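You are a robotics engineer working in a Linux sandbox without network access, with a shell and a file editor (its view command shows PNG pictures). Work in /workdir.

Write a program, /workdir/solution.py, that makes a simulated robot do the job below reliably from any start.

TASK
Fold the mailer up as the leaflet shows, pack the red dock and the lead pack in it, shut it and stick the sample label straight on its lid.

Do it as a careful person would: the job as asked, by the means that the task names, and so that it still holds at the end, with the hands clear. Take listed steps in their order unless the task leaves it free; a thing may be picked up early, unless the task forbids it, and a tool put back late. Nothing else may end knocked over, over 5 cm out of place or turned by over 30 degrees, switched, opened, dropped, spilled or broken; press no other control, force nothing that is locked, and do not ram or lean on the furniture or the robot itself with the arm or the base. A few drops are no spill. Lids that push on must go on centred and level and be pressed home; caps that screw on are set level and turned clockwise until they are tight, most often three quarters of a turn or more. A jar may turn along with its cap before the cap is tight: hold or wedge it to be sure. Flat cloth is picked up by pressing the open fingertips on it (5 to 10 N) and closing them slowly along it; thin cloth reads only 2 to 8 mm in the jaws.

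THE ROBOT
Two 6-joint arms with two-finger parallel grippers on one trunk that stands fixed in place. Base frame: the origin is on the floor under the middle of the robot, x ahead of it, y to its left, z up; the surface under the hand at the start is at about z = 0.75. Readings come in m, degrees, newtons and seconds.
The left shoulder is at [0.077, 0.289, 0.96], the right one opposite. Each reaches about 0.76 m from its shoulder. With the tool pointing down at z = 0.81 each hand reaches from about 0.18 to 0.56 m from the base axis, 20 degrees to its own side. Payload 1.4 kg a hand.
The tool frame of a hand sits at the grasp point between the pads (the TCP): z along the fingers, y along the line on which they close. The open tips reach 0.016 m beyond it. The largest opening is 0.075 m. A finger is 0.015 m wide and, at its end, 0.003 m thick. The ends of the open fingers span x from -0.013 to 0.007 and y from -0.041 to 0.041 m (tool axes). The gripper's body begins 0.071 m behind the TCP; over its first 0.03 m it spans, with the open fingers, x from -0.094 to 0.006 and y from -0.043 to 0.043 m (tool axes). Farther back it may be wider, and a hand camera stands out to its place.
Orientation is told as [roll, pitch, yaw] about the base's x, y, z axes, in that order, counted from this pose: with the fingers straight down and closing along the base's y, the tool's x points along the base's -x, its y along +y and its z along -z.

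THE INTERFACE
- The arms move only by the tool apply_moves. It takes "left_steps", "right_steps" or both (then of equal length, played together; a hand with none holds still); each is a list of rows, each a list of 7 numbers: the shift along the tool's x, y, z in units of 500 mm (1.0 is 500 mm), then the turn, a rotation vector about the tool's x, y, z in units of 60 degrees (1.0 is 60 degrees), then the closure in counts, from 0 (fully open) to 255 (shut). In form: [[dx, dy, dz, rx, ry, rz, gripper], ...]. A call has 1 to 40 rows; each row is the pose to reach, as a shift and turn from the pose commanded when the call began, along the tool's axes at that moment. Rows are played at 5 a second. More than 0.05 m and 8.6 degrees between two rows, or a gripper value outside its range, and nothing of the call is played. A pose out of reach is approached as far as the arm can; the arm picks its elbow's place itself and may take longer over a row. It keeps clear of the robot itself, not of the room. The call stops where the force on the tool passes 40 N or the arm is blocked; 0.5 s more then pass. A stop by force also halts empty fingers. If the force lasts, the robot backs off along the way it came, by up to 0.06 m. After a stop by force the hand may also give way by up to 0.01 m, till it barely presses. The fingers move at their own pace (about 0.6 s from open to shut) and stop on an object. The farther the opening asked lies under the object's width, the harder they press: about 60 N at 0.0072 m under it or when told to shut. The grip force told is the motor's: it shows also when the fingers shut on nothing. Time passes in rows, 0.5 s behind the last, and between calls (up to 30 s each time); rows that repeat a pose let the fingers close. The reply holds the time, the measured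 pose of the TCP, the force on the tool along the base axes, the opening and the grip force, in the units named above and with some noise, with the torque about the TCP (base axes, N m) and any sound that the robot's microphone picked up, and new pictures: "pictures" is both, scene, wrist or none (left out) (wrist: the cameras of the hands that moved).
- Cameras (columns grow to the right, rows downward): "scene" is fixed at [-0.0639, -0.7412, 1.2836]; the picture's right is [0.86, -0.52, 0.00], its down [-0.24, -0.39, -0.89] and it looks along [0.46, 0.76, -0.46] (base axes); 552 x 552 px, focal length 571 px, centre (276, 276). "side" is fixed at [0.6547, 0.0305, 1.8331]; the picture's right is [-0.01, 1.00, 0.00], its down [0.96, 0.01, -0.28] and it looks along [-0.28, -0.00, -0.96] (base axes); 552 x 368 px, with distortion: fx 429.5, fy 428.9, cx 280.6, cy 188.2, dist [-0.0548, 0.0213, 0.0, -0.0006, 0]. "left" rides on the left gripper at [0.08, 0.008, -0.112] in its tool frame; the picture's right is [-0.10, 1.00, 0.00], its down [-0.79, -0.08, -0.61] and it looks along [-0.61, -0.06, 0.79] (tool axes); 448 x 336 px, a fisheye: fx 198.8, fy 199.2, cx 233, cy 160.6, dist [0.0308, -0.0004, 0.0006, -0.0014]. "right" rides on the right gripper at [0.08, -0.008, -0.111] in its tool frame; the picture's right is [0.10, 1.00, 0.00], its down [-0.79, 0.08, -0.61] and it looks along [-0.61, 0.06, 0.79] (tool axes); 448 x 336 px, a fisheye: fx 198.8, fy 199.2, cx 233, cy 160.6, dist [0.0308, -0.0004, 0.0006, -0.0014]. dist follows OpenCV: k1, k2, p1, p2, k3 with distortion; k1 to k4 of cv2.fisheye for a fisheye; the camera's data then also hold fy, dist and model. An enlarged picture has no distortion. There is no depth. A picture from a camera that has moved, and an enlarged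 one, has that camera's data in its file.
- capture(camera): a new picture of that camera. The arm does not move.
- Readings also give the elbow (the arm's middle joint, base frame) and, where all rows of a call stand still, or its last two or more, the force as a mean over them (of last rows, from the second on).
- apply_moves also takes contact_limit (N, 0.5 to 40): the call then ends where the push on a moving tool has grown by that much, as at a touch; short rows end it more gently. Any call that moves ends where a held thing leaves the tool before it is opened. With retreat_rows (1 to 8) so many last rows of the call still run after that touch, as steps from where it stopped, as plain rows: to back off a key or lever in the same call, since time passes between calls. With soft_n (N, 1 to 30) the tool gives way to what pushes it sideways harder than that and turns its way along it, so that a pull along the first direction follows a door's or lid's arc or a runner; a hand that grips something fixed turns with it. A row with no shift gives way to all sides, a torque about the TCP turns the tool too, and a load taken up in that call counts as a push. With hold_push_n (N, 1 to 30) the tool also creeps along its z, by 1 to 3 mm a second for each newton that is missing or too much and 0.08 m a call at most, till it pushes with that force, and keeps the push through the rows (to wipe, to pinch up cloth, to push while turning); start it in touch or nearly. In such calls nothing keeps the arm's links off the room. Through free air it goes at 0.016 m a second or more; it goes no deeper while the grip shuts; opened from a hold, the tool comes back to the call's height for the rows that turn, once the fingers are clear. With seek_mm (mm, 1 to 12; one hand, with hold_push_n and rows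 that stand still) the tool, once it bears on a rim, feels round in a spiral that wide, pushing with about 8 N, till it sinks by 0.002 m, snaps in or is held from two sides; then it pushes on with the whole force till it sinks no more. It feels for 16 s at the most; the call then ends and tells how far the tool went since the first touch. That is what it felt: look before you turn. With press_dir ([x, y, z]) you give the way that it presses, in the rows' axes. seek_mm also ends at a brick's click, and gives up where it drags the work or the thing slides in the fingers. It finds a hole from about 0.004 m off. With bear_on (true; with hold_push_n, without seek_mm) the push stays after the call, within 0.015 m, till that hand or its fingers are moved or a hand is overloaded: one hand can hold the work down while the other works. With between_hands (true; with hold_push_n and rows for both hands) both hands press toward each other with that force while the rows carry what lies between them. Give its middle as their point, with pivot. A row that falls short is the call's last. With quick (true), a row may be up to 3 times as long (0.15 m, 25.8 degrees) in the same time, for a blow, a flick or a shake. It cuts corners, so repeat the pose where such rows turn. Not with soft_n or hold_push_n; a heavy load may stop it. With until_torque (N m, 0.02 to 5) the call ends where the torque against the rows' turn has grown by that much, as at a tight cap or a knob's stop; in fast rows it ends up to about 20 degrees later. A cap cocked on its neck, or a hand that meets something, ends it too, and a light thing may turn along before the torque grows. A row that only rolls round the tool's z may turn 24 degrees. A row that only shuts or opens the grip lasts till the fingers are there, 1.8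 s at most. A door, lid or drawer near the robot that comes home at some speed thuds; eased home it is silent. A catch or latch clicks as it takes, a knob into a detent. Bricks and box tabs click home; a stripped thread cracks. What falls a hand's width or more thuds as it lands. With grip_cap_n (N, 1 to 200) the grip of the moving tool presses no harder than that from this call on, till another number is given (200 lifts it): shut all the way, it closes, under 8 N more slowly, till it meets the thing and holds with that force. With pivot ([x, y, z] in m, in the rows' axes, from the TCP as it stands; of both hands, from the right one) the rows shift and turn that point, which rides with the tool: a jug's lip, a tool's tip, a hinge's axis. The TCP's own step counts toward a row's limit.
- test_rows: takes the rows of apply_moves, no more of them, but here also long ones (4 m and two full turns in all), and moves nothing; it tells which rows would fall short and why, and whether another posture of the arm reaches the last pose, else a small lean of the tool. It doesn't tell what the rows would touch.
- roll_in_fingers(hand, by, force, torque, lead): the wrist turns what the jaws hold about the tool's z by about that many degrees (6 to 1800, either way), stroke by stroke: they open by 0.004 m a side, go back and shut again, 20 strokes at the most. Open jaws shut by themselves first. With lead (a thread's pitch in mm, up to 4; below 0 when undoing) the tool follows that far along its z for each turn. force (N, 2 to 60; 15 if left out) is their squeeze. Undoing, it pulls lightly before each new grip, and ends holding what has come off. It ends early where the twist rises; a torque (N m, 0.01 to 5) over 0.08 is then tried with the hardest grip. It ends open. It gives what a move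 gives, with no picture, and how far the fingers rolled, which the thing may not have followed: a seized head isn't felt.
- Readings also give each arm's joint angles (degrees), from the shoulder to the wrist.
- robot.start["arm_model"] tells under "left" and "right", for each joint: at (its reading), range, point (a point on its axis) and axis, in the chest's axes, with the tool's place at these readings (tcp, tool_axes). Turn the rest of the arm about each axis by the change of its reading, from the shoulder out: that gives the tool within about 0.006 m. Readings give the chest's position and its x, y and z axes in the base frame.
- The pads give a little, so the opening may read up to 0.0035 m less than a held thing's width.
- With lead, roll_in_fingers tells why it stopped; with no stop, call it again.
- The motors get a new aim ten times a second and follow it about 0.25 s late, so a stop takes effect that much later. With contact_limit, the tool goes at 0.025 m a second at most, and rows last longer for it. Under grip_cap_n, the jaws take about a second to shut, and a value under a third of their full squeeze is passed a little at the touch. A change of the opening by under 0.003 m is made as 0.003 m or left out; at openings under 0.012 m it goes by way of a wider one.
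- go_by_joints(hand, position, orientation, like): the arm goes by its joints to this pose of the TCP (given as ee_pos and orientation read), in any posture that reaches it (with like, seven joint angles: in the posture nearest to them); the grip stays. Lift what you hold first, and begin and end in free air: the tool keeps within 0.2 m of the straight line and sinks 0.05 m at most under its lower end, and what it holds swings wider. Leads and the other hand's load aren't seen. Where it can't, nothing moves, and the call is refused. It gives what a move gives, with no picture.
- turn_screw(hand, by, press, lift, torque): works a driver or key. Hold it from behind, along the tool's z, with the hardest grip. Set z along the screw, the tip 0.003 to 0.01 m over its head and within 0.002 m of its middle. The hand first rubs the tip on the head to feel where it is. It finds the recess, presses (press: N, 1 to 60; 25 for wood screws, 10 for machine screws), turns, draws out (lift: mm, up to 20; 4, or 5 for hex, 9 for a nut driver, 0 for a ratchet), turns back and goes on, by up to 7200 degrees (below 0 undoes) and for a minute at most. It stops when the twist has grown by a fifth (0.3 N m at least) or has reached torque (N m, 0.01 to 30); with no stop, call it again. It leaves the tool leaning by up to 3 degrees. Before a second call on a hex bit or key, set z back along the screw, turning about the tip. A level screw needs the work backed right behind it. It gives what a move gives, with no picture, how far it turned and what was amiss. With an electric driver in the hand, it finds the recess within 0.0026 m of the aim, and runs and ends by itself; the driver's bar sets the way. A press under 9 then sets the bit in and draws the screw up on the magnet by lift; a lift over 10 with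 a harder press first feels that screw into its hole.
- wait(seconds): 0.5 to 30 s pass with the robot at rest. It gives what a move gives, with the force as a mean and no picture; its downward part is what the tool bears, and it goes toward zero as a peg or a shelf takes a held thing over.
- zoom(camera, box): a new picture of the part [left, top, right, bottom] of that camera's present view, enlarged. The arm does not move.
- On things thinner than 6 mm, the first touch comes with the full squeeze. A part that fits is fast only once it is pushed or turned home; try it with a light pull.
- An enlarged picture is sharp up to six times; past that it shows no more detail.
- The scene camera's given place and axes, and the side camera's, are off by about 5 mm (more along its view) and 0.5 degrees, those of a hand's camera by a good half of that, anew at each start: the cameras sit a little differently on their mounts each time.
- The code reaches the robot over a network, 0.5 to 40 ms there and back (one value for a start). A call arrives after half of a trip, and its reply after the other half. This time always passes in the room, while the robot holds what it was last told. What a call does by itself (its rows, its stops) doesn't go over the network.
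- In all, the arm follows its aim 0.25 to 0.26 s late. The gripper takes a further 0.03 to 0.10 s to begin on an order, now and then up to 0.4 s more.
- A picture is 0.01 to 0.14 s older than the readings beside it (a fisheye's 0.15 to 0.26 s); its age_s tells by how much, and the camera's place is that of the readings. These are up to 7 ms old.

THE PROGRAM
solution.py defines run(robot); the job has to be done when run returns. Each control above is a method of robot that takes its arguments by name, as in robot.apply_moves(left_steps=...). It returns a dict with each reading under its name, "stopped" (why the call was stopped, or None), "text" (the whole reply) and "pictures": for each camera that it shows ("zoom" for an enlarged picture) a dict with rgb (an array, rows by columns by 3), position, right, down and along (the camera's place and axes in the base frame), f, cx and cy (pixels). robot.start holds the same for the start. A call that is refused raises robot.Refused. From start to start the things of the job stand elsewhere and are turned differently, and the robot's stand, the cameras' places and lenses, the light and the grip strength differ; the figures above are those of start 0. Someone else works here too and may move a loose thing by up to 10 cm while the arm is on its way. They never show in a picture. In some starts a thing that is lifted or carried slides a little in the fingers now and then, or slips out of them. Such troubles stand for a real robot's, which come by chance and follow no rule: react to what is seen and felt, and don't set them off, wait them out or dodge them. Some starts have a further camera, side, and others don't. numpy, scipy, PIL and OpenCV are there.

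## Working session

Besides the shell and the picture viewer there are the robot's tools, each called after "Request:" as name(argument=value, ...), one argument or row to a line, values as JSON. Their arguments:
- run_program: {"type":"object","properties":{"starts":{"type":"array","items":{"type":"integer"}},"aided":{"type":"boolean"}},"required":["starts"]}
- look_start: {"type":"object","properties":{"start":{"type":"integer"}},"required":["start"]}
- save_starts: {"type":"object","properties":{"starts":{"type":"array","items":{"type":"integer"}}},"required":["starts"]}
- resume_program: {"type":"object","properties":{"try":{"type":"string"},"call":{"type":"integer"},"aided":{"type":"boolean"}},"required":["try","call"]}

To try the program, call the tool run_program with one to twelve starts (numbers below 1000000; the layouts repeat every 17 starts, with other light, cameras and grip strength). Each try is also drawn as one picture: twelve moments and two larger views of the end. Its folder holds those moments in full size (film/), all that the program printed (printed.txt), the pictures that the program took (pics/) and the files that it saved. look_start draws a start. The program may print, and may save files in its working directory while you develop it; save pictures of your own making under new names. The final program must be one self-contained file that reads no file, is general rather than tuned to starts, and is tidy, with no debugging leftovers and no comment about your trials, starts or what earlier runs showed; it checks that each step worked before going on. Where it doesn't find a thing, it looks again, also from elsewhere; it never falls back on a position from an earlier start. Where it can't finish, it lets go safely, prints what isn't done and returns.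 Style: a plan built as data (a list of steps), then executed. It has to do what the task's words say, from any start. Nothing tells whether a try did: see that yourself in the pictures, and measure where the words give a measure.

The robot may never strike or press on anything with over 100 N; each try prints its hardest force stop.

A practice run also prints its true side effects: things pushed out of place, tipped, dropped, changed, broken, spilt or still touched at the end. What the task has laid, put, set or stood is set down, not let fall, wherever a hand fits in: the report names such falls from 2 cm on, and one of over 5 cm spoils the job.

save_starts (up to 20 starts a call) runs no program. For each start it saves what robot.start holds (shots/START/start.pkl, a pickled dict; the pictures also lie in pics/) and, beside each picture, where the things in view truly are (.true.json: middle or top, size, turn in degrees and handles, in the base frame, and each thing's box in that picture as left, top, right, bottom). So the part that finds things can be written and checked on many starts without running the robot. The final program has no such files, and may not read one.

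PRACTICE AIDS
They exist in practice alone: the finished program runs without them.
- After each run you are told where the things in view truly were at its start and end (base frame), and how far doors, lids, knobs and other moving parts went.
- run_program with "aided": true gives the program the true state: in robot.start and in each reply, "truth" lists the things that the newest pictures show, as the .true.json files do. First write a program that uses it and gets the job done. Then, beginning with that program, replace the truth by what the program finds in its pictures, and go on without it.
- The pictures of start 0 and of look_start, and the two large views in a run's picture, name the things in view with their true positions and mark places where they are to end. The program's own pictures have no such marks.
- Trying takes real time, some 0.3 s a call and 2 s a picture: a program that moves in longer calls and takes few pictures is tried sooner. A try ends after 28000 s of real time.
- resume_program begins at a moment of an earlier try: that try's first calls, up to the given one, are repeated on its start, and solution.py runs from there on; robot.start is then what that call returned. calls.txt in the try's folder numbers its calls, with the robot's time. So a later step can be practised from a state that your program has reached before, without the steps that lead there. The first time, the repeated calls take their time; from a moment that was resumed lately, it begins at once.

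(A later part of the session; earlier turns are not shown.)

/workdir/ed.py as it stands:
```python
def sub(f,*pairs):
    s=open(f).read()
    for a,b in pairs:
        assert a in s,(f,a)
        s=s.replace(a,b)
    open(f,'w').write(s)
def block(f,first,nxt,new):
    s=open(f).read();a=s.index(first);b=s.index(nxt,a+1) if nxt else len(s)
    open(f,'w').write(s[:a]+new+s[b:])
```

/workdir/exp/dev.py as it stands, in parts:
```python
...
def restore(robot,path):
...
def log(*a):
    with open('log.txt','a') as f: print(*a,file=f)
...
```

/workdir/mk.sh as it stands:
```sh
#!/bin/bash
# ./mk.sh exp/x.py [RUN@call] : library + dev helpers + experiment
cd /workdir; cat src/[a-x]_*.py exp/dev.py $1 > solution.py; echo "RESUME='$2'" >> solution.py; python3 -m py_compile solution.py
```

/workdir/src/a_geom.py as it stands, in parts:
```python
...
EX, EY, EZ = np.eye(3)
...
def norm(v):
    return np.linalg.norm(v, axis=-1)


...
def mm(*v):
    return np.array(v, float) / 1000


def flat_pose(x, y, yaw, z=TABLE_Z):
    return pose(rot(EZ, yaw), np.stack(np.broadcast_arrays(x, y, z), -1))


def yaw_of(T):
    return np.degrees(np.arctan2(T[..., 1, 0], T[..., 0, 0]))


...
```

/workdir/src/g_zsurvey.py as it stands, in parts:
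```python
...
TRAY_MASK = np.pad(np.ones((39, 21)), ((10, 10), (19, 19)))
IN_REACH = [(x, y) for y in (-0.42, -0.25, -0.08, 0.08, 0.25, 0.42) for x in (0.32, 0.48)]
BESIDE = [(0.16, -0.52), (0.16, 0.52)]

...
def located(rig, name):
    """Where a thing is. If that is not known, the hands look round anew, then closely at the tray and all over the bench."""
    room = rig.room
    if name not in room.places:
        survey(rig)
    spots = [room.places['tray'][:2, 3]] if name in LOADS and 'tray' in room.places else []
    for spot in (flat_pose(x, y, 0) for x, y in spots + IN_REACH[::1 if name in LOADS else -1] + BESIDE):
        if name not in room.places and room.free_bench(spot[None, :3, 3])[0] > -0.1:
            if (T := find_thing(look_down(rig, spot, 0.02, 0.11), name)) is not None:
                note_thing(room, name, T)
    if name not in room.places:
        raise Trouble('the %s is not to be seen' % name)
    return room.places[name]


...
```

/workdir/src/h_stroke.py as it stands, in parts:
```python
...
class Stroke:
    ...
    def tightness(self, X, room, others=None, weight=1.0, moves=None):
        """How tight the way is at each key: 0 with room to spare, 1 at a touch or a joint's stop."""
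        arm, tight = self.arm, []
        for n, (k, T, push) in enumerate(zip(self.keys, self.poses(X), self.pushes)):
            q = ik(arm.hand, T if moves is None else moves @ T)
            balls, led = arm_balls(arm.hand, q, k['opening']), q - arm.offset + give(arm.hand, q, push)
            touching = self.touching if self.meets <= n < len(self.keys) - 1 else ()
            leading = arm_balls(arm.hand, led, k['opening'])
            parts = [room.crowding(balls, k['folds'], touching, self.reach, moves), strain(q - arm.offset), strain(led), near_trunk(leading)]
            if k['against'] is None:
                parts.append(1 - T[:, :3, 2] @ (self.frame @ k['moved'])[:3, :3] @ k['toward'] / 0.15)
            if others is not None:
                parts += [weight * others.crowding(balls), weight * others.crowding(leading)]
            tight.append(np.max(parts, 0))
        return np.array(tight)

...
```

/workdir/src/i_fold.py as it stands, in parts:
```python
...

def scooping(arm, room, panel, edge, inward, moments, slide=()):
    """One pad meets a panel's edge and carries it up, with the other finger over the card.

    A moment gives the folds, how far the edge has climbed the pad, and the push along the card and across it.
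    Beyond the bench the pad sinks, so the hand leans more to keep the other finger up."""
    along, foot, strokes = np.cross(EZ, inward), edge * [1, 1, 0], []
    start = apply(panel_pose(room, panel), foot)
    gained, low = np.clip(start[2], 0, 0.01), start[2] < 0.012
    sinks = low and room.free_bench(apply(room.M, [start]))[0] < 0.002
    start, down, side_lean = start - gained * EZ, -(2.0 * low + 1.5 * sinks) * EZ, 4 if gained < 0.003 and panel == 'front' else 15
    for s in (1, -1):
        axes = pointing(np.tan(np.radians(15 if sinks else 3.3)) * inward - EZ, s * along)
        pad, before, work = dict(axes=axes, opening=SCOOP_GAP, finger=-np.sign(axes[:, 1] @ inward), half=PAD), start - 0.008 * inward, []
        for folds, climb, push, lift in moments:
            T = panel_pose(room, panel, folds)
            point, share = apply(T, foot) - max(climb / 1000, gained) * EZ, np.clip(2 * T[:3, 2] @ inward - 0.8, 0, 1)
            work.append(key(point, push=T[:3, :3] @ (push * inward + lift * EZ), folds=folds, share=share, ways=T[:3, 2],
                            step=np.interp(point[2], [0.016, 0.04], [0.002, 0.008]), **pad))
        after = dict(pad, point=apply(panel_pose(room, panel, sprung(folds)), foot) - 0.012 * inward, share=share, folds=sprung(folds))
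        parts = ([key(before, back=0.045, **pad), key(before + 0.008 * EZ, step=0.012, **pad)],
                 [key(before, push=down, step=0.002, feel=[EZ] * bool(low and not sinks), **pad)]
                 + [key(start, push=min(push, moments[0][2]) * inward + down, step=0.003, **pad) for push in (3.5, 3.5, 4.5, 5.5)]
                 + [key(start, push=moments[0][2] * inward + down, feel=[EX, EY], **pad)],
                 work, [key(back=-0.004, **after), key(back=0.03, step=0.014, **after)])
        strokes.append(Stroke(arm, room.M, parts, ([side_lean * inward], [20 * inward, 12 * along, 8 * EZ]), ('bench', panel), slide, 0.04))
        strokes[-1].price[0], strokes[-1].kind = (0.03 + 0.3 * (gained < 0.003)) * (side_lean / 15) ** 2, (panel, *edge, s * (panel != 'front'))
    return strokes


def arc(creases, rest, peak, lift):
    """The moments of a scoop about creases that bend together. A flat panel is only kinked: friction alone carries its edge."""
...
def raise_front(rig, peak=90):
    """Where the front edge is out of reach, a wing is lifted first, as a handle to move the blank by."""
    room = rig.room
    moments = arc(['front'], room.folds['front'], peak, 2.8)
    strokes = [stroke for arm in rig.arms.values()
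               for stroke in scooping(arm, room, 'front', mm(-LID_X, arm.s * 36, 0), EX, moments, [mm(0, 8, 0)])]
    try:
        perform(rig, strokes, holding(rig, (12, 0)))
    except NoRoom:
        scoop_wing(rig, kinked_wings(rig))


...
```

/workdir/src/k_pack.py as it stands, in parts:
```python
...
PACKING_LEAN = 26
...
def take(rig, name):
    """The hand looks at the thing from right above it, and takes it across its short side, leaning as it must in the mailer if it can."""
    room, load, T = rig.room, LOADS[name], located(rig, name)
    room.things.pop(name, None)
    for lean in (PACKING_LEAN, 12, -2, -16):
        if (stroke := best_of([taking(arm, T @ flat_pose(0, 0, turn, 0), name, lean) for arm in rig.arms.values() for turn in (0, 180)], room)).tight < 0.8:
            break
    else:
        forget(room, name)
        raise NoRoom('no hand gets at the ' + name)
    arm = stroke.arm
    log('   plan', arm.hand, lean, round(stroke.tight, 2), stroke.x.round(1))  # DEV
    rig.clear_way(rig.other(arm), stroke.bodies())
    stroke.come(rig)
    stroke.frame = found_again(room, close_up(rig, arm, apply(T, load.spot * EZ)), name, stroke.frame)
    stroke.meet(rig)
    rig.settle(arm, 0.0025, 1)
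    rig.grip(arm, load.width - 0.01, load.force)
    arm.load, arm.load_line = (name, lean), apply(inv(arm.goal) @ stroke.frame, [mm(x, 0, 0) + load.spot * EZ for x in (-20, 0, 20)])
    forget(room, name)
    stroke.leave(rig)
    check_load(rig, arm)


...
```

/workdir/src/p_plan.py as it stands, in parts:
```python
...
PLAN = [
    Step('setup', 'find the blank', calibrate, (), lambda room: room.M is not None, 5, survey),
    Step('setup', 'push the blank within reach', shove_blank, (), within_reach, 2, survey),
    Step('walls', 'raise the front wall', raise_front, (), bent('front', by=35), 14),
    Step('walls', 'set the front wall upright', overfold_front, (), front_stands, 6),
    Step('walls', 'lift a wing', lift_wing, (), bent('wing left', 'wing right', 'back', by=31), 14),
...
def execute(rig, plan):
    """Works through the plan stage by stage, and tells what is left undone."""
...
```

View /workdir/v/a.png

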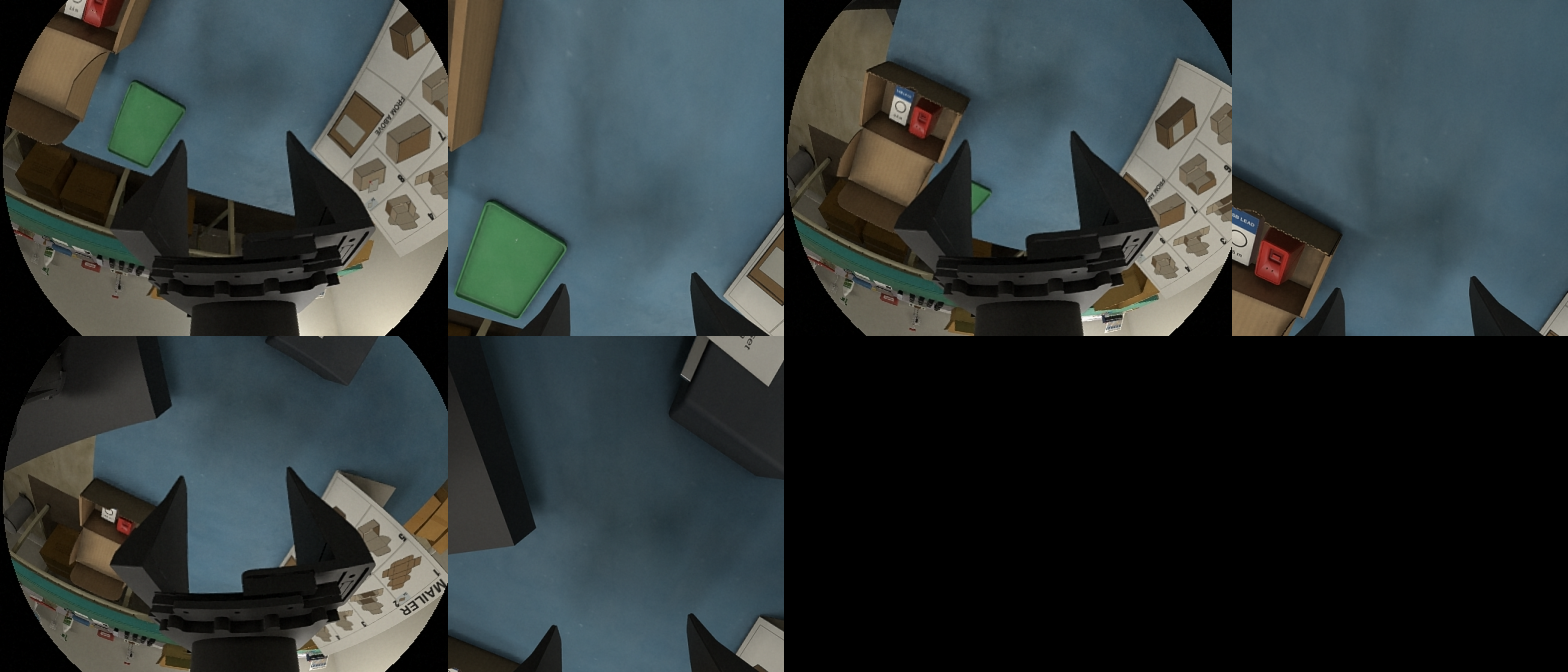

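```bash
cd /workdir && cat > /tmp/e.py <<'E'
from ed import *
sub('src/g_zsurvey.py',
("""IN_REACH = [(x, y) for y in""","""IN_REACH = [(x, y, 0) for y in"""),
("""BESIDE = [(0.16, -0.52), (0.16, 0.52)]""","""BESIDE = [(0.16, -0.52, -70), (0.16, 0.52, 70)]"""),
("""spots = [room.places['tray'][:2, 3]] if""","""spots = [(*room.places['tray'][:2, 3], 0)] if"""),
("""(flat_pose(x, y, 0) for x, y in spots +""","""(flat_pose(*place) for place in spots +"""))
sub('src/k_pack.py',("(PACKING_LEAN, 12, -2, -16)","(PACKING_LEAN, 12, 38, -2, 50, -16)"))
sub('src/h_stroke.py',("""            if others is not None:
                parts += [weight""","""            if norm(push) > 10:
                parts.append((54 - np.degrees(q[:, 2])) / 20)       # a stretched arm reads its friction as a great force
            if others is not None:
                parts += [weight"""))
sub('src/i_fold.py',
("def scooping(arm, room, panel, edge, inward, moments, slide=()):","def scooping(arm, room, panel, edge, inward, moments, slide=(), side_lean=15):"),
("""    start, down, side_lean = start - gained * EZ, -(2.0 * low + 1.5 * sinks) * EZ, 4 if gained < 0.003 and panel == 'front' else 15
""","""    start, down = start - gained * EZ, -(2.0 * low + 1.5 * sinks) * EZ
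"""),
("""    \"\"\"Where the front edge is out of reach, a wing is lifted first, as a handle to move the blank by.\"\"\"
    room = rig.room
    moments = arc(['front'], room.folds['front'], peak, 2.8)
""","""    \"\"\"A flat edge needs an upright pad. Where that is out of reach, a wing is lifted first, as a handle to move the blank by.\"\"\"
    room = rig.room
    moments = arc(['front'], room.folds['front'], peak, 2.8)
    side_lean = 15 if room.folds['front'] > 2.8 else 4 if 3 <= room.tried['raise the front wall'] < 7 else 7
"""),
("moments, [mm(0, 8, 0)])]\n    try:","moments, [mm(0, 8, 0)], side_lean)]\n    try:"))
E
PYTHONPATH=. python3 /tmp/e.py; cat dr.sh exp/df.py exp/d16.py exp/k1.py; grep -n "^==" runs/114_start118/log.txt | head -3;  grep -n "^==" runs/114_start135/log.txt | head -3; head -8 runs/114_start118/log.txt
```

```text
#!/bin/bash
# dr.sh exp ck : build and dry-run
./mk.sh $1 $2; rm -f /tmp/dry/log.txt; python3 dry.py $2; grep -v '^     \|offset\|^  key\|^why\|feel' /tmp/dry/log.txt | tail -${3:-12} | cut -c1-150
def main(robot):
    rig=restore(robot,RESUME)[0];rig.room.folds['front']=0
    execute(rig,PLAN[2:3])
def main(robot):
    rig=restore(robot,RESUME)[0];room=rig.room
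    note_thing(room,'pack',flat_pose(.591,.249,134));note_thing(room,'label',flat_pose(.047,.607,58))
    room.M=flat_pose(.448,.169,12);room.folds.update({k:90. for k in room.folds},lid=-52.,tuck=66.,**{'wing left':94.,'wing right':94.});room.clicked={'left','right'}
    execute(rig,[s for s in PLAN if s.stage not in('setup','walls','flaps')])
    clear_hands(rig)
def main(robot):
    rig=restore(robot,RESUME)[0] if RESUME else Rig(Counted(robot))
    WATCH[:]=['front','back','wing left','wing right'];TMAX[0]=2600;FILM[:]=[];FILMED[:]=['shut','roll in the right']
    execute(rig,PLAN)
    clear_hands(rig);rig.wait(5);log('END',tstr(rig.reply),[(t['name'],t['centre'],t['yaw']) for t in rig.reply.get('truth',[]) if 'label' in t['name']])
44:== @100 t139 q0.53/1 WR=0(4?) M 282 262 34
71:== @115 t164 q0.52/1 WL=8(11) WR=0(13?) M 272 259 32
99:== @131 t196 q0.55/1 WL=33 WR=0(13?) M 279 260 33
44:== @100 t134 q0.57/1  M 304 279 35
57:== @118 t161 q0.58/1 front=36 M 304 280 36
68:== @136 t202 q0.64/1 front=87 FEL=-5 FER=-6 M 303 280 36
## find the blank
cal 7 2 0.5552931537785336 [np.int64(0), np.int64(0)]
fixed True
fixed True
   find dock 1.7
   find label 3.7
   find pack 3.8
## push the blank within reach
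```

```bash
cd /workdir && for r in 163 164; do grep -m1 -n "^## raise the front" -B3 runs/114_start$r/log.txt | head -4;  grep -m1 "@" runs/114_start$r/log.txt; done; awk '$1>=40 && $1<=50' runs/114_start163/calls.txt | tr '\n' ';'; echo; awk '$1>=40 && $1<=50' runs/114_start164/calls.txt | tr '\n' ';'; (timeout 250 ./dr.sh exp/df.py 114_start118@100 14)
```

```text
5-   find dock 1.4
6-   find label 2.4
7-   find pack 3.4
8:## raise the front wall
  key 1 room 0.7 ball40@[-105.   20.  154.] strain 0.8 [ 56.  27. 124.  22.  85. 119.] other 0.0
5-   find dock 1.1
6-   find label 2.5
7-   find pack 2.0
8:## raise the front wall
     8 @48 [-0. -0.  3.] [0.] 3 [6] 3/0/0/0 w 50 50
40 50.4 s capture;41 50.4 s capture;42 50.5 s capture;43 65.0 s apply_moves;44 65.1 s capture;45 65.9 s apply_moves;46 67.2 s apply_moves;47 69.2 s apply_moves;48 70.5 s apply_moves;49 71.8 s apply_moves;50 73.0 s apply_moves;
40 49.6 s capture;41 49.6 s capture;42 49.7 s capture;43 62.9 s apply_moves;44 63.0 s capture;45 63.8 s apply_moves;46 65.3 s apply_moves;47 67.3 s apply_moves;48 68.6 s apply_moves;49 70.0 s apply_moves;50 71.2 s apply_moves;dry ok, t=190 
   plan left 3 0.0 [0. 0. 0. 0. 0.] 0.85 [ 4.1 -1.2 -1.2 -3.3 -2.9]
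== @211 t135 q0.00/0 WL=35 M 313 291 38
## raise the front wall
   plan right 3 1.03 [ 1.3  0.1 -0.2  0.4 -1.7] 0.12 [-0.3  0.6 -0.5 -0.   0.3]
   place 45.0 47.9 1.03 [0.343 0.3  ] 44
   plan left 0.0 [0.]
== @220 t148 q0.00/0 WL=35 M 343 300 44
## raise the front wall
   plan right 3 0.77 [ 2.1  1.1 -2.4 -1.3 -1.2] 0.0 [-0.3  0.7 -0.2 -0.2  0. ]
   place 42.7 42.2 0.24 [0.359 0.292] 51
== @233 t167 q0.00/0 front=5 WL=35 M 343 300 44
## raise the front wall
   plan right 0 0.08 [ 1.3  0.9 -1.1 -0.3 -0.3] 0.09 [-0.8  0.6 -0.5 -0.4 -0.1]
== @248 t190 q0.00/0 front=45 WL=35 M 343 300 44
```

```bash
cd /workdir && cat > exp/dp.py <<'E'
def main(robot):
    rig=restore(robot,RESUME)[0];room=rig.room;room.tried.clear()
    log({k:(v[:2,3].round(3),round(yaw_of(v))) for k,v in room.places.items()})
    execute(rig,[s for s in PLAN if s.stage in('packing',)])
E
(timeout 250 ./dr.sh exp/dp.py 114_start118@758 14); ./mk.sh exp/k1.py; rm -rf old/src_117; cp -r src old/src_117
```

```text
dry ok, t=60 
   plan left 0.29 [0.]
== @769 t20 q0.00/0 back=90 BEL=90 BER=90 front=90 FEL=90 FER=90 IL=90 IR=90 lid=-60 OL=90 OR=90 TL=90 TR=90 tuck=66 WL=96 WR=89 M 403 206 -24
   inside pack [  3. -24.] -0.0
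## pack the dock
   plan left 38 0.0 [0.3]
   close [0. 0.] 0.0
   plan left 0.0 [0.]
== @779 t40 q0.00/0 back=90 BEL=90 BER=90 front=90 FEL=90 FER=90 IL=90 IR=90 lid=-60 OL=90 OR=90 TL=90 TR=90 tuck=66 WL=96 WR=89 M 403 206 -24
## pack the dock
   plan left 26 0.0 [0.]
   close [0. 0.] 0.0
   plan left 0.0 [0.]
== @790 t60 q0.00/0 back=90 BEL=90 BER=90 front=90 FEL=90 FER=90 IL=90 IR=90 lid=-60 OL=90 OR=90 TL=90 TR=90 tuck=66 WL=96 WR=89 M 403 206 -24
   inside dock [ 3. 26.] -0.0
```

Request:
run_program(
  starts=[170,152,169,187,178,180,181,172,175,177,184,185],
  aided=true,
)

```text
start 170: the program ran to its end; ended at 426 s after 262 calls; force stops 0; side effects: none; picture: runs/117_start170/film.png
truly, at the start (base frame, m): mailer middle [0.377, 0.041, 0.751], turned -106.0 degrees; red dock middle [0.244, -0.265, 0.778], turned -106.0 degrees; mailer inside top [0.381, 0.04, 0.752], turned -106.0 degrees; lead pack middle [0.332, -0.296, 0.764], turned -112.0 degrees; sample label middle [0.466, 0.32, 0.825], turned -70.0 degrees; mailer left front ear middle [0.326, 0.161, 0.751], turned to -0.0 degrees (shut 90.0, open 0.0); mailer front wall middle [0.297, 0.064, 0.751], turned to 0.0 degrees (shut 90.0, open 0.0); mailer left outer wall middle [0.407, 0.15, 0.751], turned to -0.0 degrees (shut 90.0, open 0.0); mailer right inner wall middle [0.327, -0.133, 0.751], turned to -0.0 degrees (shut 90.0, open 0.0); mailer left wall top middle [0.417, 0.183, 0.751], turned to -0.0 degrees (shut 90.0, open 0.0); mailer right wall top middle [0.336, -0.1, 0.751], turned to -0.0 degrees (shut 90.0, open 0.0); mailer left inner wall middle [0.426, 0.215, 0.751], turned to -0.0 degrees (shut 90.0, open 0.0); mailer right outer wall middle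 [0.346, -0.067, 0.751], turned to -0.0 degrees (shut 90.0, open 0.0); mailer right front ear middle [0.271, -0.033, 0.751], turned to -0.0 degrees (shut 90.0, open 0.0); sample tray middle [0.286, -0.28, 0.756], turned -109.0 degrees; mailer left back ear middle [0.482, 0.116, 0.751], turned to 0.0 degrees (shut 90.0, open 0.0)
truly, at the end (base frame, m): mailer middle [0.307, 0.05, 0.751], turned -106.0 degrees; red dock middle [0.244, -0.265, 0.778], turned -106.0 degrees; mailer inside top [0.311, 0.049, 0.752], turned -106.0 degrees; lead pack middle [0.332, -0.296, 0.764], turned -112.0 degrees; sample label middle [0.466, 0.32, 0.825], turned -70.0 degrees; sample tray middle [0.286, -0.28, 0.756], turned -109.0 degrees; mailer left front ear middle [0.273, 0.165, 0.778], turned to -0.4 degrees (shut 90.0, open 0.0); mailer left inner wall middle [0.357, 0.224, 0.751], turned to -0.0 degrees (shut 90.0, open 0.0); mailer left wall top middle [0.347, 0.192, 0.751], turned to -0.0 degrees (shut 90.0, open 0.0); mailer left outer wall middle [0.338, 0.159, 0.751], turned to 0.0 degrees (shut 90.0, open 0.0); mailer right inner wall middle [0.258, -0.124, 0.751], turned to -0.0 degrees (shut 90.0, open 0.0); label feeder middle [0.506, 0.335, 0.787], turned -70.0 degrees; mailer left back ear middle [0.413, 0.125, 0.751], turned to 0.0 degrees (shut 90.0, open 0.0); mailer front wall middle [0.245, 0.068, 0.78], turned to 65.2 degrees (shut 90.0, open 0.0); mailer right wall top middle [0.267, -0.091, 0.751], turned to -0.0 degrees (shut 90.0, open 0.0); mailer right back ear middle [0.358, -0.069, 0.751], turned to 0.1 degrees (shut 90.0, open 0.0)
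truly, parts that move: mailer left front ear turns from 90 (shut) to 0 (open) degrees: -0 at the start, -0.4 to -0 on the way, -0.4 at the end; mailer front wall turns from 90 (shut) to 0 (open) degrees: 0 at the start, 0 to 137.3 on the way, 65.2 at the end; mailer left outer wall turns from 90 (shut) to 0 (open) degrees: -0 at the start, -0 to -0 on the way, 0 at the end; mailer right inner wall turns from 90 (shut) to 0 (open) degrees: -0 at the start, -0 to -0 on the way, -0 at the end; mailer left wall top turns from 90 (shut) to 0 (open) degrees: -0 at the start, -0 to -0 on the way, -0 at the end; mailer right wall top turns from 90 (shut) to 0 (open) degrees: -0 at the start, -0 to -0 on the way, -0 at the end; mailer left inner wall turns from 90 (shut) to 0 (open) degrees: -0 at the start, -0 to -0 on the way, -0 at the end; mailer right outer wall turns from 90 (shut) to 0 (open) degrees: -0 at the start, -0 to 0.5 on the way, 0 at the end
While trying to lift a wing: the left hand lost its way.
While trying to raise the back wall: the left hand lost its way.
While trying to set the front wall upright: there is no room for the left hand.
While trying to set the front wall upright: there is no room for the left hand.
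While trying to set the front wall upright: there is no room for the left hand.
While trying to set the front wall upright: there is no room for the left hand.
While trying to set the front wall upright: there is no room for both hands.
While trying to set the front wall upright: there is no room for both hands.
While trying to set the front wall upright: there is no room for both hands.
While trying to set the front wall upright: there is no room for both hands.
While trying to set the front wall upright: there is no room for both hands.
Stopped: no try to set the front wall upright worked. Not done: set the front wall upright, lift a wing, raise the back wall, fold in the left back ear, fold in the right back ear, fold in the left front ear, fold in the right front ear, kink the right flap, straighten the front wall, straighten the back wall, roll in the right wall, kink the left flap, straighten the front wall, straighten the back wall, roll in the left wall, bend the tuck, bend the left wing, crease the left wing, bend the right wing, crease the right wing, place the mailer for packing, pack the pack, pack the dock, crease the left wing anew, crease the right wing anew, place the mailer for the label, stand the lid up, shut the lid, stick the label on, press the label down.

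start 152: the program ran to its end; ended at 1961 s after 1129 calls; force stops 0; side effects: none; picture: runs/117_start152/film.png
truly, at the start (base frame, m): mailer middle [0.261, 0.347, 0.751], turned -59.0 degrees; red dock middle [0.66, 0.186, 0.778], turned 50.0 degrees; mailer inside top [0.264, 0.349, 0.752], turned -59.0 degrees; lead pack middle [0.591, 0.249, 0.764], turned 44.0 degrees; sample label middle [0.047, 0.607, 0.825], turned -32.0 degrees; mailer front wall middle [0.19, 0.304, 0.751], turned to 0.0 degrees (shut 90.0, open 0.0); mailer back wall middle [0.332, 0.389, 0.751], turned to -0.0 degrees (shut 90.0, open 0.0); mailer right outer wall middle [0.319, 0.25, 0.751], turned to -0.0 degrees (shut 90.0, open 0.0); mailer right front ear middle [0.243, 0.218, 0.751], turned to -0.0 degrees (shut 90.0, open 0.0); mailer left outer wall middle [0.203, 0.444, 0.751], turned to -0.0 degrees (shut 90.0, open 0.0); mailer right back ear middle [0.383, 0.302, 0.751], turned to 0.0 degrees (shut 90.0, open 0.0); mailer left front ear middle [0.14, 0.391, 0.751], turned to -0.0 degrees (shut 90.0, open 0.0); mailer right wall top middle [0.337, 0.22, 0.751], turned to -0.0 degrees (shut 90.0, open 0.0); mailer left back ear middle [0.279, 0.475, 0.751], turned to 0.0 degrees (shut 90.0, open 0.0); mailer left wall top middle [0.186, 0.473, 0.751], turned to -0.0 degrees (shut 90.0, open 0.0); mailer right inner wall middle [0.354, 0.191, 0.751], turned to -0.0 degrees (shut 90.0, open 0.0)
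truly, at the end (base frame, m): mailer middle [0.422, 0.218, 0.751], turned -93.0 degrees; red dock middle [0.429, 0.241, 0.776], turned 87.0 degrees; mailer inside top [0.426, 0.218, 0.752], turned -93.0 degrees; lead pack middle [0.421, 0.193, 0.762], turned 87.0 degrees; sample label middle [0.418, 0.196, 0.814], turned -93.0 degrees; mailer left wall top middle [0.426, 0.297, 0.815], turned to 94.7 degrees (shut 90.0, open 0.0); mailer lid middle [0.422, 0.218, 0.813], turned to 91.5 degrees (shut 90.0, open 0.0); mailer front wall middle [0.37, 0.221, 0.783], turned to 89.4 degrees (shut 90.0, open 0.0); mailer tuck flap middle [0.372, 0.221, 0.782], turned to 88.1 degrees (shut 90.0, open 0.0); mailer left front ear middle [0.397, 0.298, 0.782], turned to 89.5 degrees (shut 90.0, open 0.0); mailer left lid wing middle [0.426, 0.288, 0.789], turned to 96.6 degrees (shut 90.0, open 0.0); mailer left inner wall middle [0.426, 0.294, 0.783], turned to 84.6 degrees (shut 90.0, open 0.0); mailer left outer wall middle [0.426, 0.299, 0.783], turned to 89.6 degrees (shut 90.0, open 0.0); mailer right wall top middle [0.417, 0.139, 0.815], turned to 89.2 degrees (shut 90.0, open 0.0); mailer right front ear middle [0.388, 0.141, 0.782], turned to 89.5 degrees (shut 90.0, open 0.0); mailer right lid wing middle [0.418, 0.148, 0.789], turned to 95.8 degrees (shut 90.0, open 0.0)
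truly, parts that move: mailer front wall turns from 90 (shut) to 0 (open) degrees: 0 at the start, 0 to 143.4 on the way, 89.4 at the end; mailer back wall turns from 90 (shut) to 0 (open) degrees: -0 at the start, -0 to 149.1 on the way, 90.9 at the end; mailer right outer wall turns from 90 (shut) to 0 (open) degrees: -0 at the start, -0 to 91.4 on the way, 89.6 at the end; mailer right front ear turns from 90 (shut) to 0 (open) degrees: -0 at the start, -10.9 to 154.1 on the way, 89.5 at the end; mailer left outer wall turns from 90 (shut) to 0 (open) degrees: -0 at the start, -0.1 to 90.4 on the way, 89.6 at the end; mailer right back ear turns from 90 (shut) to 0 (open) degrees: 0 at the start, -27.3 to 147.8 on the way, 89.5 at the end; mailer left front ear turns from 90 (shut) to 0 (open) degrees: -0 at the start, -10.9 to 151.4 on the way, 89.5 at the end; mailer right wall top turns from 90 (shut) to 0 (open) degrees: -0 at the start, -0.3 to 89.6 on the way, 89.2 at the end
While trying to raise the front wall: a move fell short: stopped in row 2 (right hand): the arm was blocked; the commanded pose is now the measured one.
While trying to lift a wing: a move fell short: stopped in row 2 (right hand): the arm was blocked; the commanded pose is now the measured one.
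While trying to lift a wing: a move fell short: stopped in row 36 (right hand): the arm was blocked; the commanded pose is now the measured one.
While trying to lift a wing: there is no room for the right hand.
While trying to lift a wing: a move fell short: stopped in row 2 (right hand): the arm was blocked; the commanded pose is now the measured one.
While trying to lift a wing: there is no room for the right hand.
While trying to lift a wing: there is no room for the right hand.
While trying to lift a wing: a move fell short: stopped in row 2 (right hand): the arm was blocked; the commanded pose is now the measured one.
While trying to lift a wing: a move fell short: stopped in row 37 (right hand): the arm was blocked; the commanded pose is now the measured one.
While trying to lift a wing: a move fell short: stopped in row 37 (right hand): the arm was blocked; the commanded pose is now the measured one.
While trying to lift a wing: there is no room for the right hand.
While trying to lift a wing: a move fell short: stopped in row 2 (right hand): the arm was blocked; the commanded pose is now the measured one.
While trying to lift a wing: a move fell short: stopped in row 36 (right hand): the arm was blocked; the commanded pose is now the measured one.
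While trying to lift a wing: a move fell short: stopped in row 37 (right hand): the arm was blocked; the commanded pose is now the measured one.
While trying to lift a wing: a move fell short: stopped in row 36 (right hand): the arm was blocked; the commanded pose is now the measured one.
While trying to lift a wing: a move fell short: stopped in row 37 (right hand): the arm was blocked; the commanded pose is now the measured one.
While trying to pack the pack: the pack is not in the hand.

start 169: the program ran to its end; ended at 2030 s after 1118 calls; force stops 0; side effects: none; picture: runs/117_start169/film.png
truly, at the start (base frame, m): mailer middle [0.261, 0.347, 0.751], turned -59.0 degrees; red dock middle [0.66, 0.186, 0.778], turned 50.0 degrees; mailer inside top [0.264, 0.349, 0.752], turned -59.0 degrees; lead pack middle [0.591, 0.249, 0.764], turned 44.0 degrees; sample label middle [0.047, 0.607, 0.825], turned -32.0 degrees; mailer right outer wall middle [0.319, 0.25, 0.751], turned to -0.0 degrees (shut 90.0, open 0.0); mailer right back ear middle [0.383, 0.302, 0.751], turned to 0.0 degrees (shut 90.0, open 0.0); mailer back wall middle [0.332, 0.389, 0.751], turned to -0.0 degrees (shut 90.0, open 0.0); mailer right wall top middle [0.337, 0.22, 0.751], turned to -0.0 degrees (shut 90.0, open 0.0); mailer right front ear middle [0.243, 0.218, 0.751], turned to -0.0 degrees (shut 90.0, open 0.0); mailer front wall middle [0.19, 0.304, 0.751], turned to 0.0 degrees (shut 90.0, open 0.0); mailer right inner wall middle [0.354, 0.191, 0.751], turned to -0.0 degrees (shut 90.0, open 0.0); mailer right lid wing middle [0.453, 0.349, 0.751], turned to 0.0 degrees (shut 90.0, open 0.0); mailer lid middle [0.403, 0.431, 0.751], turned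 to -0.0 degrees (shut 90.0, open 0.0); mailer left outer wall middle [0.203, 0.444, 0.751], turned to -0.0 degrees (shut 90.0, open 0.0); mailer left back ear middle [0.279, 0.475, 0.751], turned to 0.0 degrees (shut 90.0, open 0.0)
truly, at the end (base frame, m): mailer middle [0.425, 0.21, 0.751], turned -89.0 degrees; red dock middle [0.433, 0.231, 0.776], turned 90.0 degrees; mailer inside top [0.429, 0.21, 0.752], turned -89.0 degrees; lead pack middle [0.431, 0.185, 0.762], turned 90.0 degrees; sample label middle [0.424, 0.188, 0.814], turned -89.0 degrees; mailer left wall top middle [0.423, 0.288, 0.815], turned to 94.8 degrees (shut 90.0, open 0.0); mailer left front ear middle [0.394, 0.287, 0.782], turned to 89.5 degrees (shut 90.0, open 0.0); mailer lid middle [0.425, 0.21, 0.813], turned to 91.4 degrees (shut 90.0, open 0.0); mailer front wall middle [0.373, 0.208, 0.783], turned to 89.4 degrees (shut 90.0, open 0.0); mailer tuck flap middle [0.375, 0.208, 0.782], turned to 88.2 degrees (shut 90.0, open 0.0); mailer left lid wing middle [0.423, 0.28, 0.789], turned to 94.6 degrees (shut 90.0, open 0.0); mailer left inner wall middle [0.423, 0.285, 0.783], turned to 84.6 degrees (shut 90.0, open 0.0); mailer left outer wall middle [0.423, 0.29, 0.783], turned to 89.6 degrees (shut 90.0, open 0.0); mailer left back ear middle [0.451, 0.289, 0.781], turned to 89.5 degrees (shut 90.0, open 0.0); mailer right wall top middle [0.427, 0.131, 0.815], turned to 90.7 degrees (shut 90.0, open 0.0); mailer right front ear middle [0.398, 0.13, 0.782], turned to 89.5 degrees (shut 90.0, open 0.0)
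truly, parts that move: mailer right outer wall turns from 90 (shut) to 0 (open) degrees: -0 at the start, -0.3 to 91.2 on the way, 89.6 at the end; mailer right back ear turns from 90 (shut) to 0 (open) degrees: 0 at the start, -25.6 to 148 on the way, 89.5 at the end; mailer back wall turns from 90 (shut) to 0 (open) degrees: -0 at the start, -0 to 148.5 on the way, 90.9 at the end; mailer right wall top turns from 90 (shut) to 0 (open) degrees: -0 at the start, -0.1 to 91.1 on the way, 90.7 at the end; mailer right front ear turns from 90 (shut) to 0 (open) degrees: -0 at the start, -11.2 to 152.8 on the way, 89.5 at the end; mailer front wall turns from 90 (shut) to 0 (open) degrees: 0 at the start, 0 to 143.6 on the way, 89.4 at the end; mailer right inner wall turns from 90 (shut) to 0 (open) degrees: -0 at the start, -0 to 129.9 on the way, 88.7 at the end; mailer right lid wing turns from 90 (shut) to 0 (open) degrees: 0 at the start, -8.1 to 163.1 on the way, 95.1 at the end
While trying to find the blank: the pictures of the blank do not agree.
While trying to lift a wing: a move fell short: stopped in row 3 (right hand): the arm was blocked; the commanded pose is now the measured one.
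While trying to lift a wing: a move fell short: stopped in row 37 (right hand): the arm was blocked; the commanded pose is now the measured one.
While trying to lift a wing: a move fell short: stopped in row 36 (right hand): the arm was blocked; the commanded pose is now the measured one.
While trying to lift a wing: a move fell short: stopped in row 37 (right hand): the arm was blocked; the commanded pose is now the measured one.
While trying to lift a wing: a move fell short: stopped in row 37 (right hand): the arm was blocked; the commanded pose is now the measured one.
While trying to lift a wing: there is no room for the right hand.
While trying to lift a wing: there is no room for the right hand.
While trying to lift a wing: a move fell short: stopped in row 2 (right hand): the arm was blocked; the commanded pose is now the measured one.
While trying to lift a wing: a move fell short: stopped in row 37 (right hand): the arm was blocked; the commanded pose is now the measured one.
While trying to lift a wing: there is no room for the right hand.
While trying to lift a wing: the mailer is not as it was.
While trying to lift a wing: there is no room for the right hand.
While trying to lift a wing: a move fell short: stopped in row 2 (right hand): the arm was blocked; the commanded pose is now the measured one.
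While trying to lift a wing: there is no room for the right hand.
While trying to lift a wing: a move fell short: stopped in row 2 (right hand): the arm was blocked; the commanded pose is now the measured one.
While trying to lift a wing: a move fell short: stopped in row 37 (right hand): the arm was blocked; the commanded pose is now the measured one.
While trying to bend the tuck: the mailer is not as it was.
While trying to bend the tuck: the mailer is not as it was.

start 187: the program ran to its end; ended at 1498 s after 826 calls; force stops 0; side effects: none; picture: runs/117_start187/film.png
truly, at the start (base frame, m): mailer middle [0.377, 0.041, 0.751], turned -106.0 degrees; red dock middle [0.244, -0.265, 0.778], turned -106.0 degrees; mailer inside top [0.381, 0.04, 0.752], turned -106.0 degrees; lead pack middle [0.332, -0.296, 0.764], turned -112.0 degrees; sample label middle [0.466, 0.32, 0.825], turned -70.0 degrees; mailer left front ear middle [0.326, 0.161, 0.751], turned to -0.0 degrees (shut 90.0, open 0.0); mailer front wall middle [0.297, 0.064, 0.751], turned to 0.0 degrees (shut 90.0, open 0.0); mailer left outer wall middle [0.407, 0.15, 0.751], turned to -0.0 degrees (shut 90.0, open 0.0); mailer left wall top middle [0.417, 0.183, 0.751], turned to -0.0 degrees (shut 90.0, open 0.0); mailer left inner wall middle [0.426, 0.215, 0.751], turned to -0.0 degrees (shut 90.0, open 0.0); mailer right inner wall middle [0.327, -0.133, 0.751], turned to -0.0 degrees (shut 90.0, open 0.0); mailer right front ear middle [0.271, -0.033, 0.751], turned to -0.0 degrees (shut 90.0, open 0.0); mailer left back ear middle [0.482, 0.116, 0.751], turned to 0.0 degrees (shut 90.0, open 0.0); mailer right wall top middle [0.336, -0.1, 0.751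], turned to -0.0 degrees (shut 90.0, open 0.0); mailer back wall middle [0.457, 0.019, 0.751], turned to -0.0 degrees (shut 90.0, open 0.0); mailer right outer wall middle [0.346, -0.067, 0.751], turned to -0.0 degrees (shut 90.0, open 0.0)
truly, at the end (base frame, m): mailer middle [0.394, 0.015, 0.751], turned -93.0 degrees; red dock middle [0.401, 0.038, 0.776], turned -90.0 degrees; mailer inside top [0.398, 0.014, 0.752], turned -93.0 degrees; lead pack middle [0.402, -0.013, 0.762], turned -92.0 degrees; sample label middle [0.397, -0.01, 0.814], turned -93.0 degrees; sample tray middle [0.286, -0.28, 0.756], turned -109.0 degrees; mailer left wall top middle [0.398, 0.093, 0.815], turned to 95.0 degrees (shut 90.0, open 0.0); mailer left front ear middle [0.369, 0.095, 0.782], turned to 89.5 degrees (shut 90.0, open 0.0); mailer left outer wall middle [0.398, 0.095, 0.783], turned to 89.6 degrees (shut 90.0, open 0.0); mailer left lid wing middle [0.399, 0.087, 0.789], turned to 90.4 degrees (shut 90.0, open 0.0); mailer left inner wall middle [0.398, 0.09, 0.783], turned to 84.4 degrees (shut 90.0, open 0.0); label feeder middle [0.506, 0.335, 0.787], turned -70.0 degrees; mailer left back ear middle [0.426, 0.092, 0.781], turned to 89.5 degrees (shut 90.0, open 0.0); mailer right wall top middle [0.39, -0.064, 0.815], turned to 91.4 degrees (shut 90.0, open 0.0); mailer lid middle [0.395, 0.015, 0.813], turned to 91.5 degrees (shut 90.0, open 0.0); mailer right front ear middle [0.362, -0.063, 0.782], turned to 89.5 degrees (shut 90.0, open 0.0)
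truly, parts that move: mailer left front ear turns from 90 (shut) to 0 (open) degrees: -0 at the start, -21.8 to 153.1 on the way, 89.5 at the end; mailer front wall turns from 90 (shut) to 0 (open) degrees: 0 at the start, 0 to 147.2 on the way, 89.4 at the end; mailer left outer wall turns from 90 (shut) to 0 (open) degrees: -0 at the start, -4.3 to 90.4 on the way, 89.6 at the end; mailer left wall top turns from 90 (shut) to 0 (open) degrees: -0 at the start, -1.7 to 96.2 on the way, 95 at the end; mailer left inner wall turns from 90 (shut) to 0 (open) degrees: -0 at the start, -0 to 139.1 on the way, 84.4 at the end; mailer right inner wall turns from 90 (shut) to 0 (open) degrees: -0 at the start, -0 to 132.4 on the way, 87.9 at the end; mailer right front ear turns from 90 (shut) to 0 (open) degrees: -0 at the start, -21.8 to 152.8 on the way, 89.5 at the end; mailer left back ear turns from 90 (shut) to 0 (open) degrees: 0 at the start, -27.7 to 148.3 on the way, 89.5 at the end
While trying to fold in the left front ear: the left hand lost its way.
While trying to roll in the right wall: the right hand lost its way.
While trying to roll in the right wall: there is no room for both hands.
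While trying to roll in the right wall: there is no room for both hands.
While trying to roll in the right wall: there is no room for both hands.
While trying to roll in the right wall: there is no room for both hands.
While trying to kink the left flap: the left hand lost its way.
While trying to roll in the left wall: the left hand lost its way.

start 178: the program ran to its end; ended at 1459 s after 834 calls; force stops 2, the hardest at 50 N; side effects: none; picture: runs/117_start178/film.png
truly, at the start (base frame, m): mailer middle [0.282, -0.112, 0.751], turned -110.0 degrees; red dock middle [0.356, -0.444, 0.778], turned 68.0 degrees; mailer inside top [0.285, -0.113, 0.752], turned -110.0 degrees; lead pack middle [0.272, -0.404, 0.764], turned 62.0 degrees; sample label middle [0.439, 0.224, 0.825], turned -112.0 degrees; mailer left front ear middle [0.239, 0.011, 0.751], turned to -0.0 degrees (shut 90.0, open 0.0); mailer left outer wall middle [0.32, -0.005, 0.751], turned to -0.0 degrees (shut 90.0, open 0.0); mailer left wall top middle [0.331, 0.027, 0.751], turned to -0.0 degrees (shut 90.0, open 0.0); mailer front wall middle [0.204, -0.084, 0.751], turned to 0.0 degrees (shut 90.0, open 0.0); mailer left inner wall middle [0.342, 0.059, 0.751], turned to -0.0 degrees (shut 90.0, open 0.0); mailer right inner wall middle [0.221, -0.282, 0.751], turned to -0.0 degrees (shut 90.0, open 0.0); mailer left back ear middle [0.392, -0.044, 0.751], turned to 0.0 degrees (shut 90.0, open 0.0); mailer right wall top middle [0.232, -0.25, 0.751], turned to -0.0 degrees (shut 90.0, open 0.0); sample tray middle [0.315, -0.424, 0.756], turned 65.0 degrees; mailer back wall middle [0.36, -0.14, 0.751], turned to -0.0 degrees (shut 90.0, open 0.0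); mailer right outer wall middle [0.244, -0.218, 0.751], turned to -0.0 degrees (shut 90.0, open 0.0)
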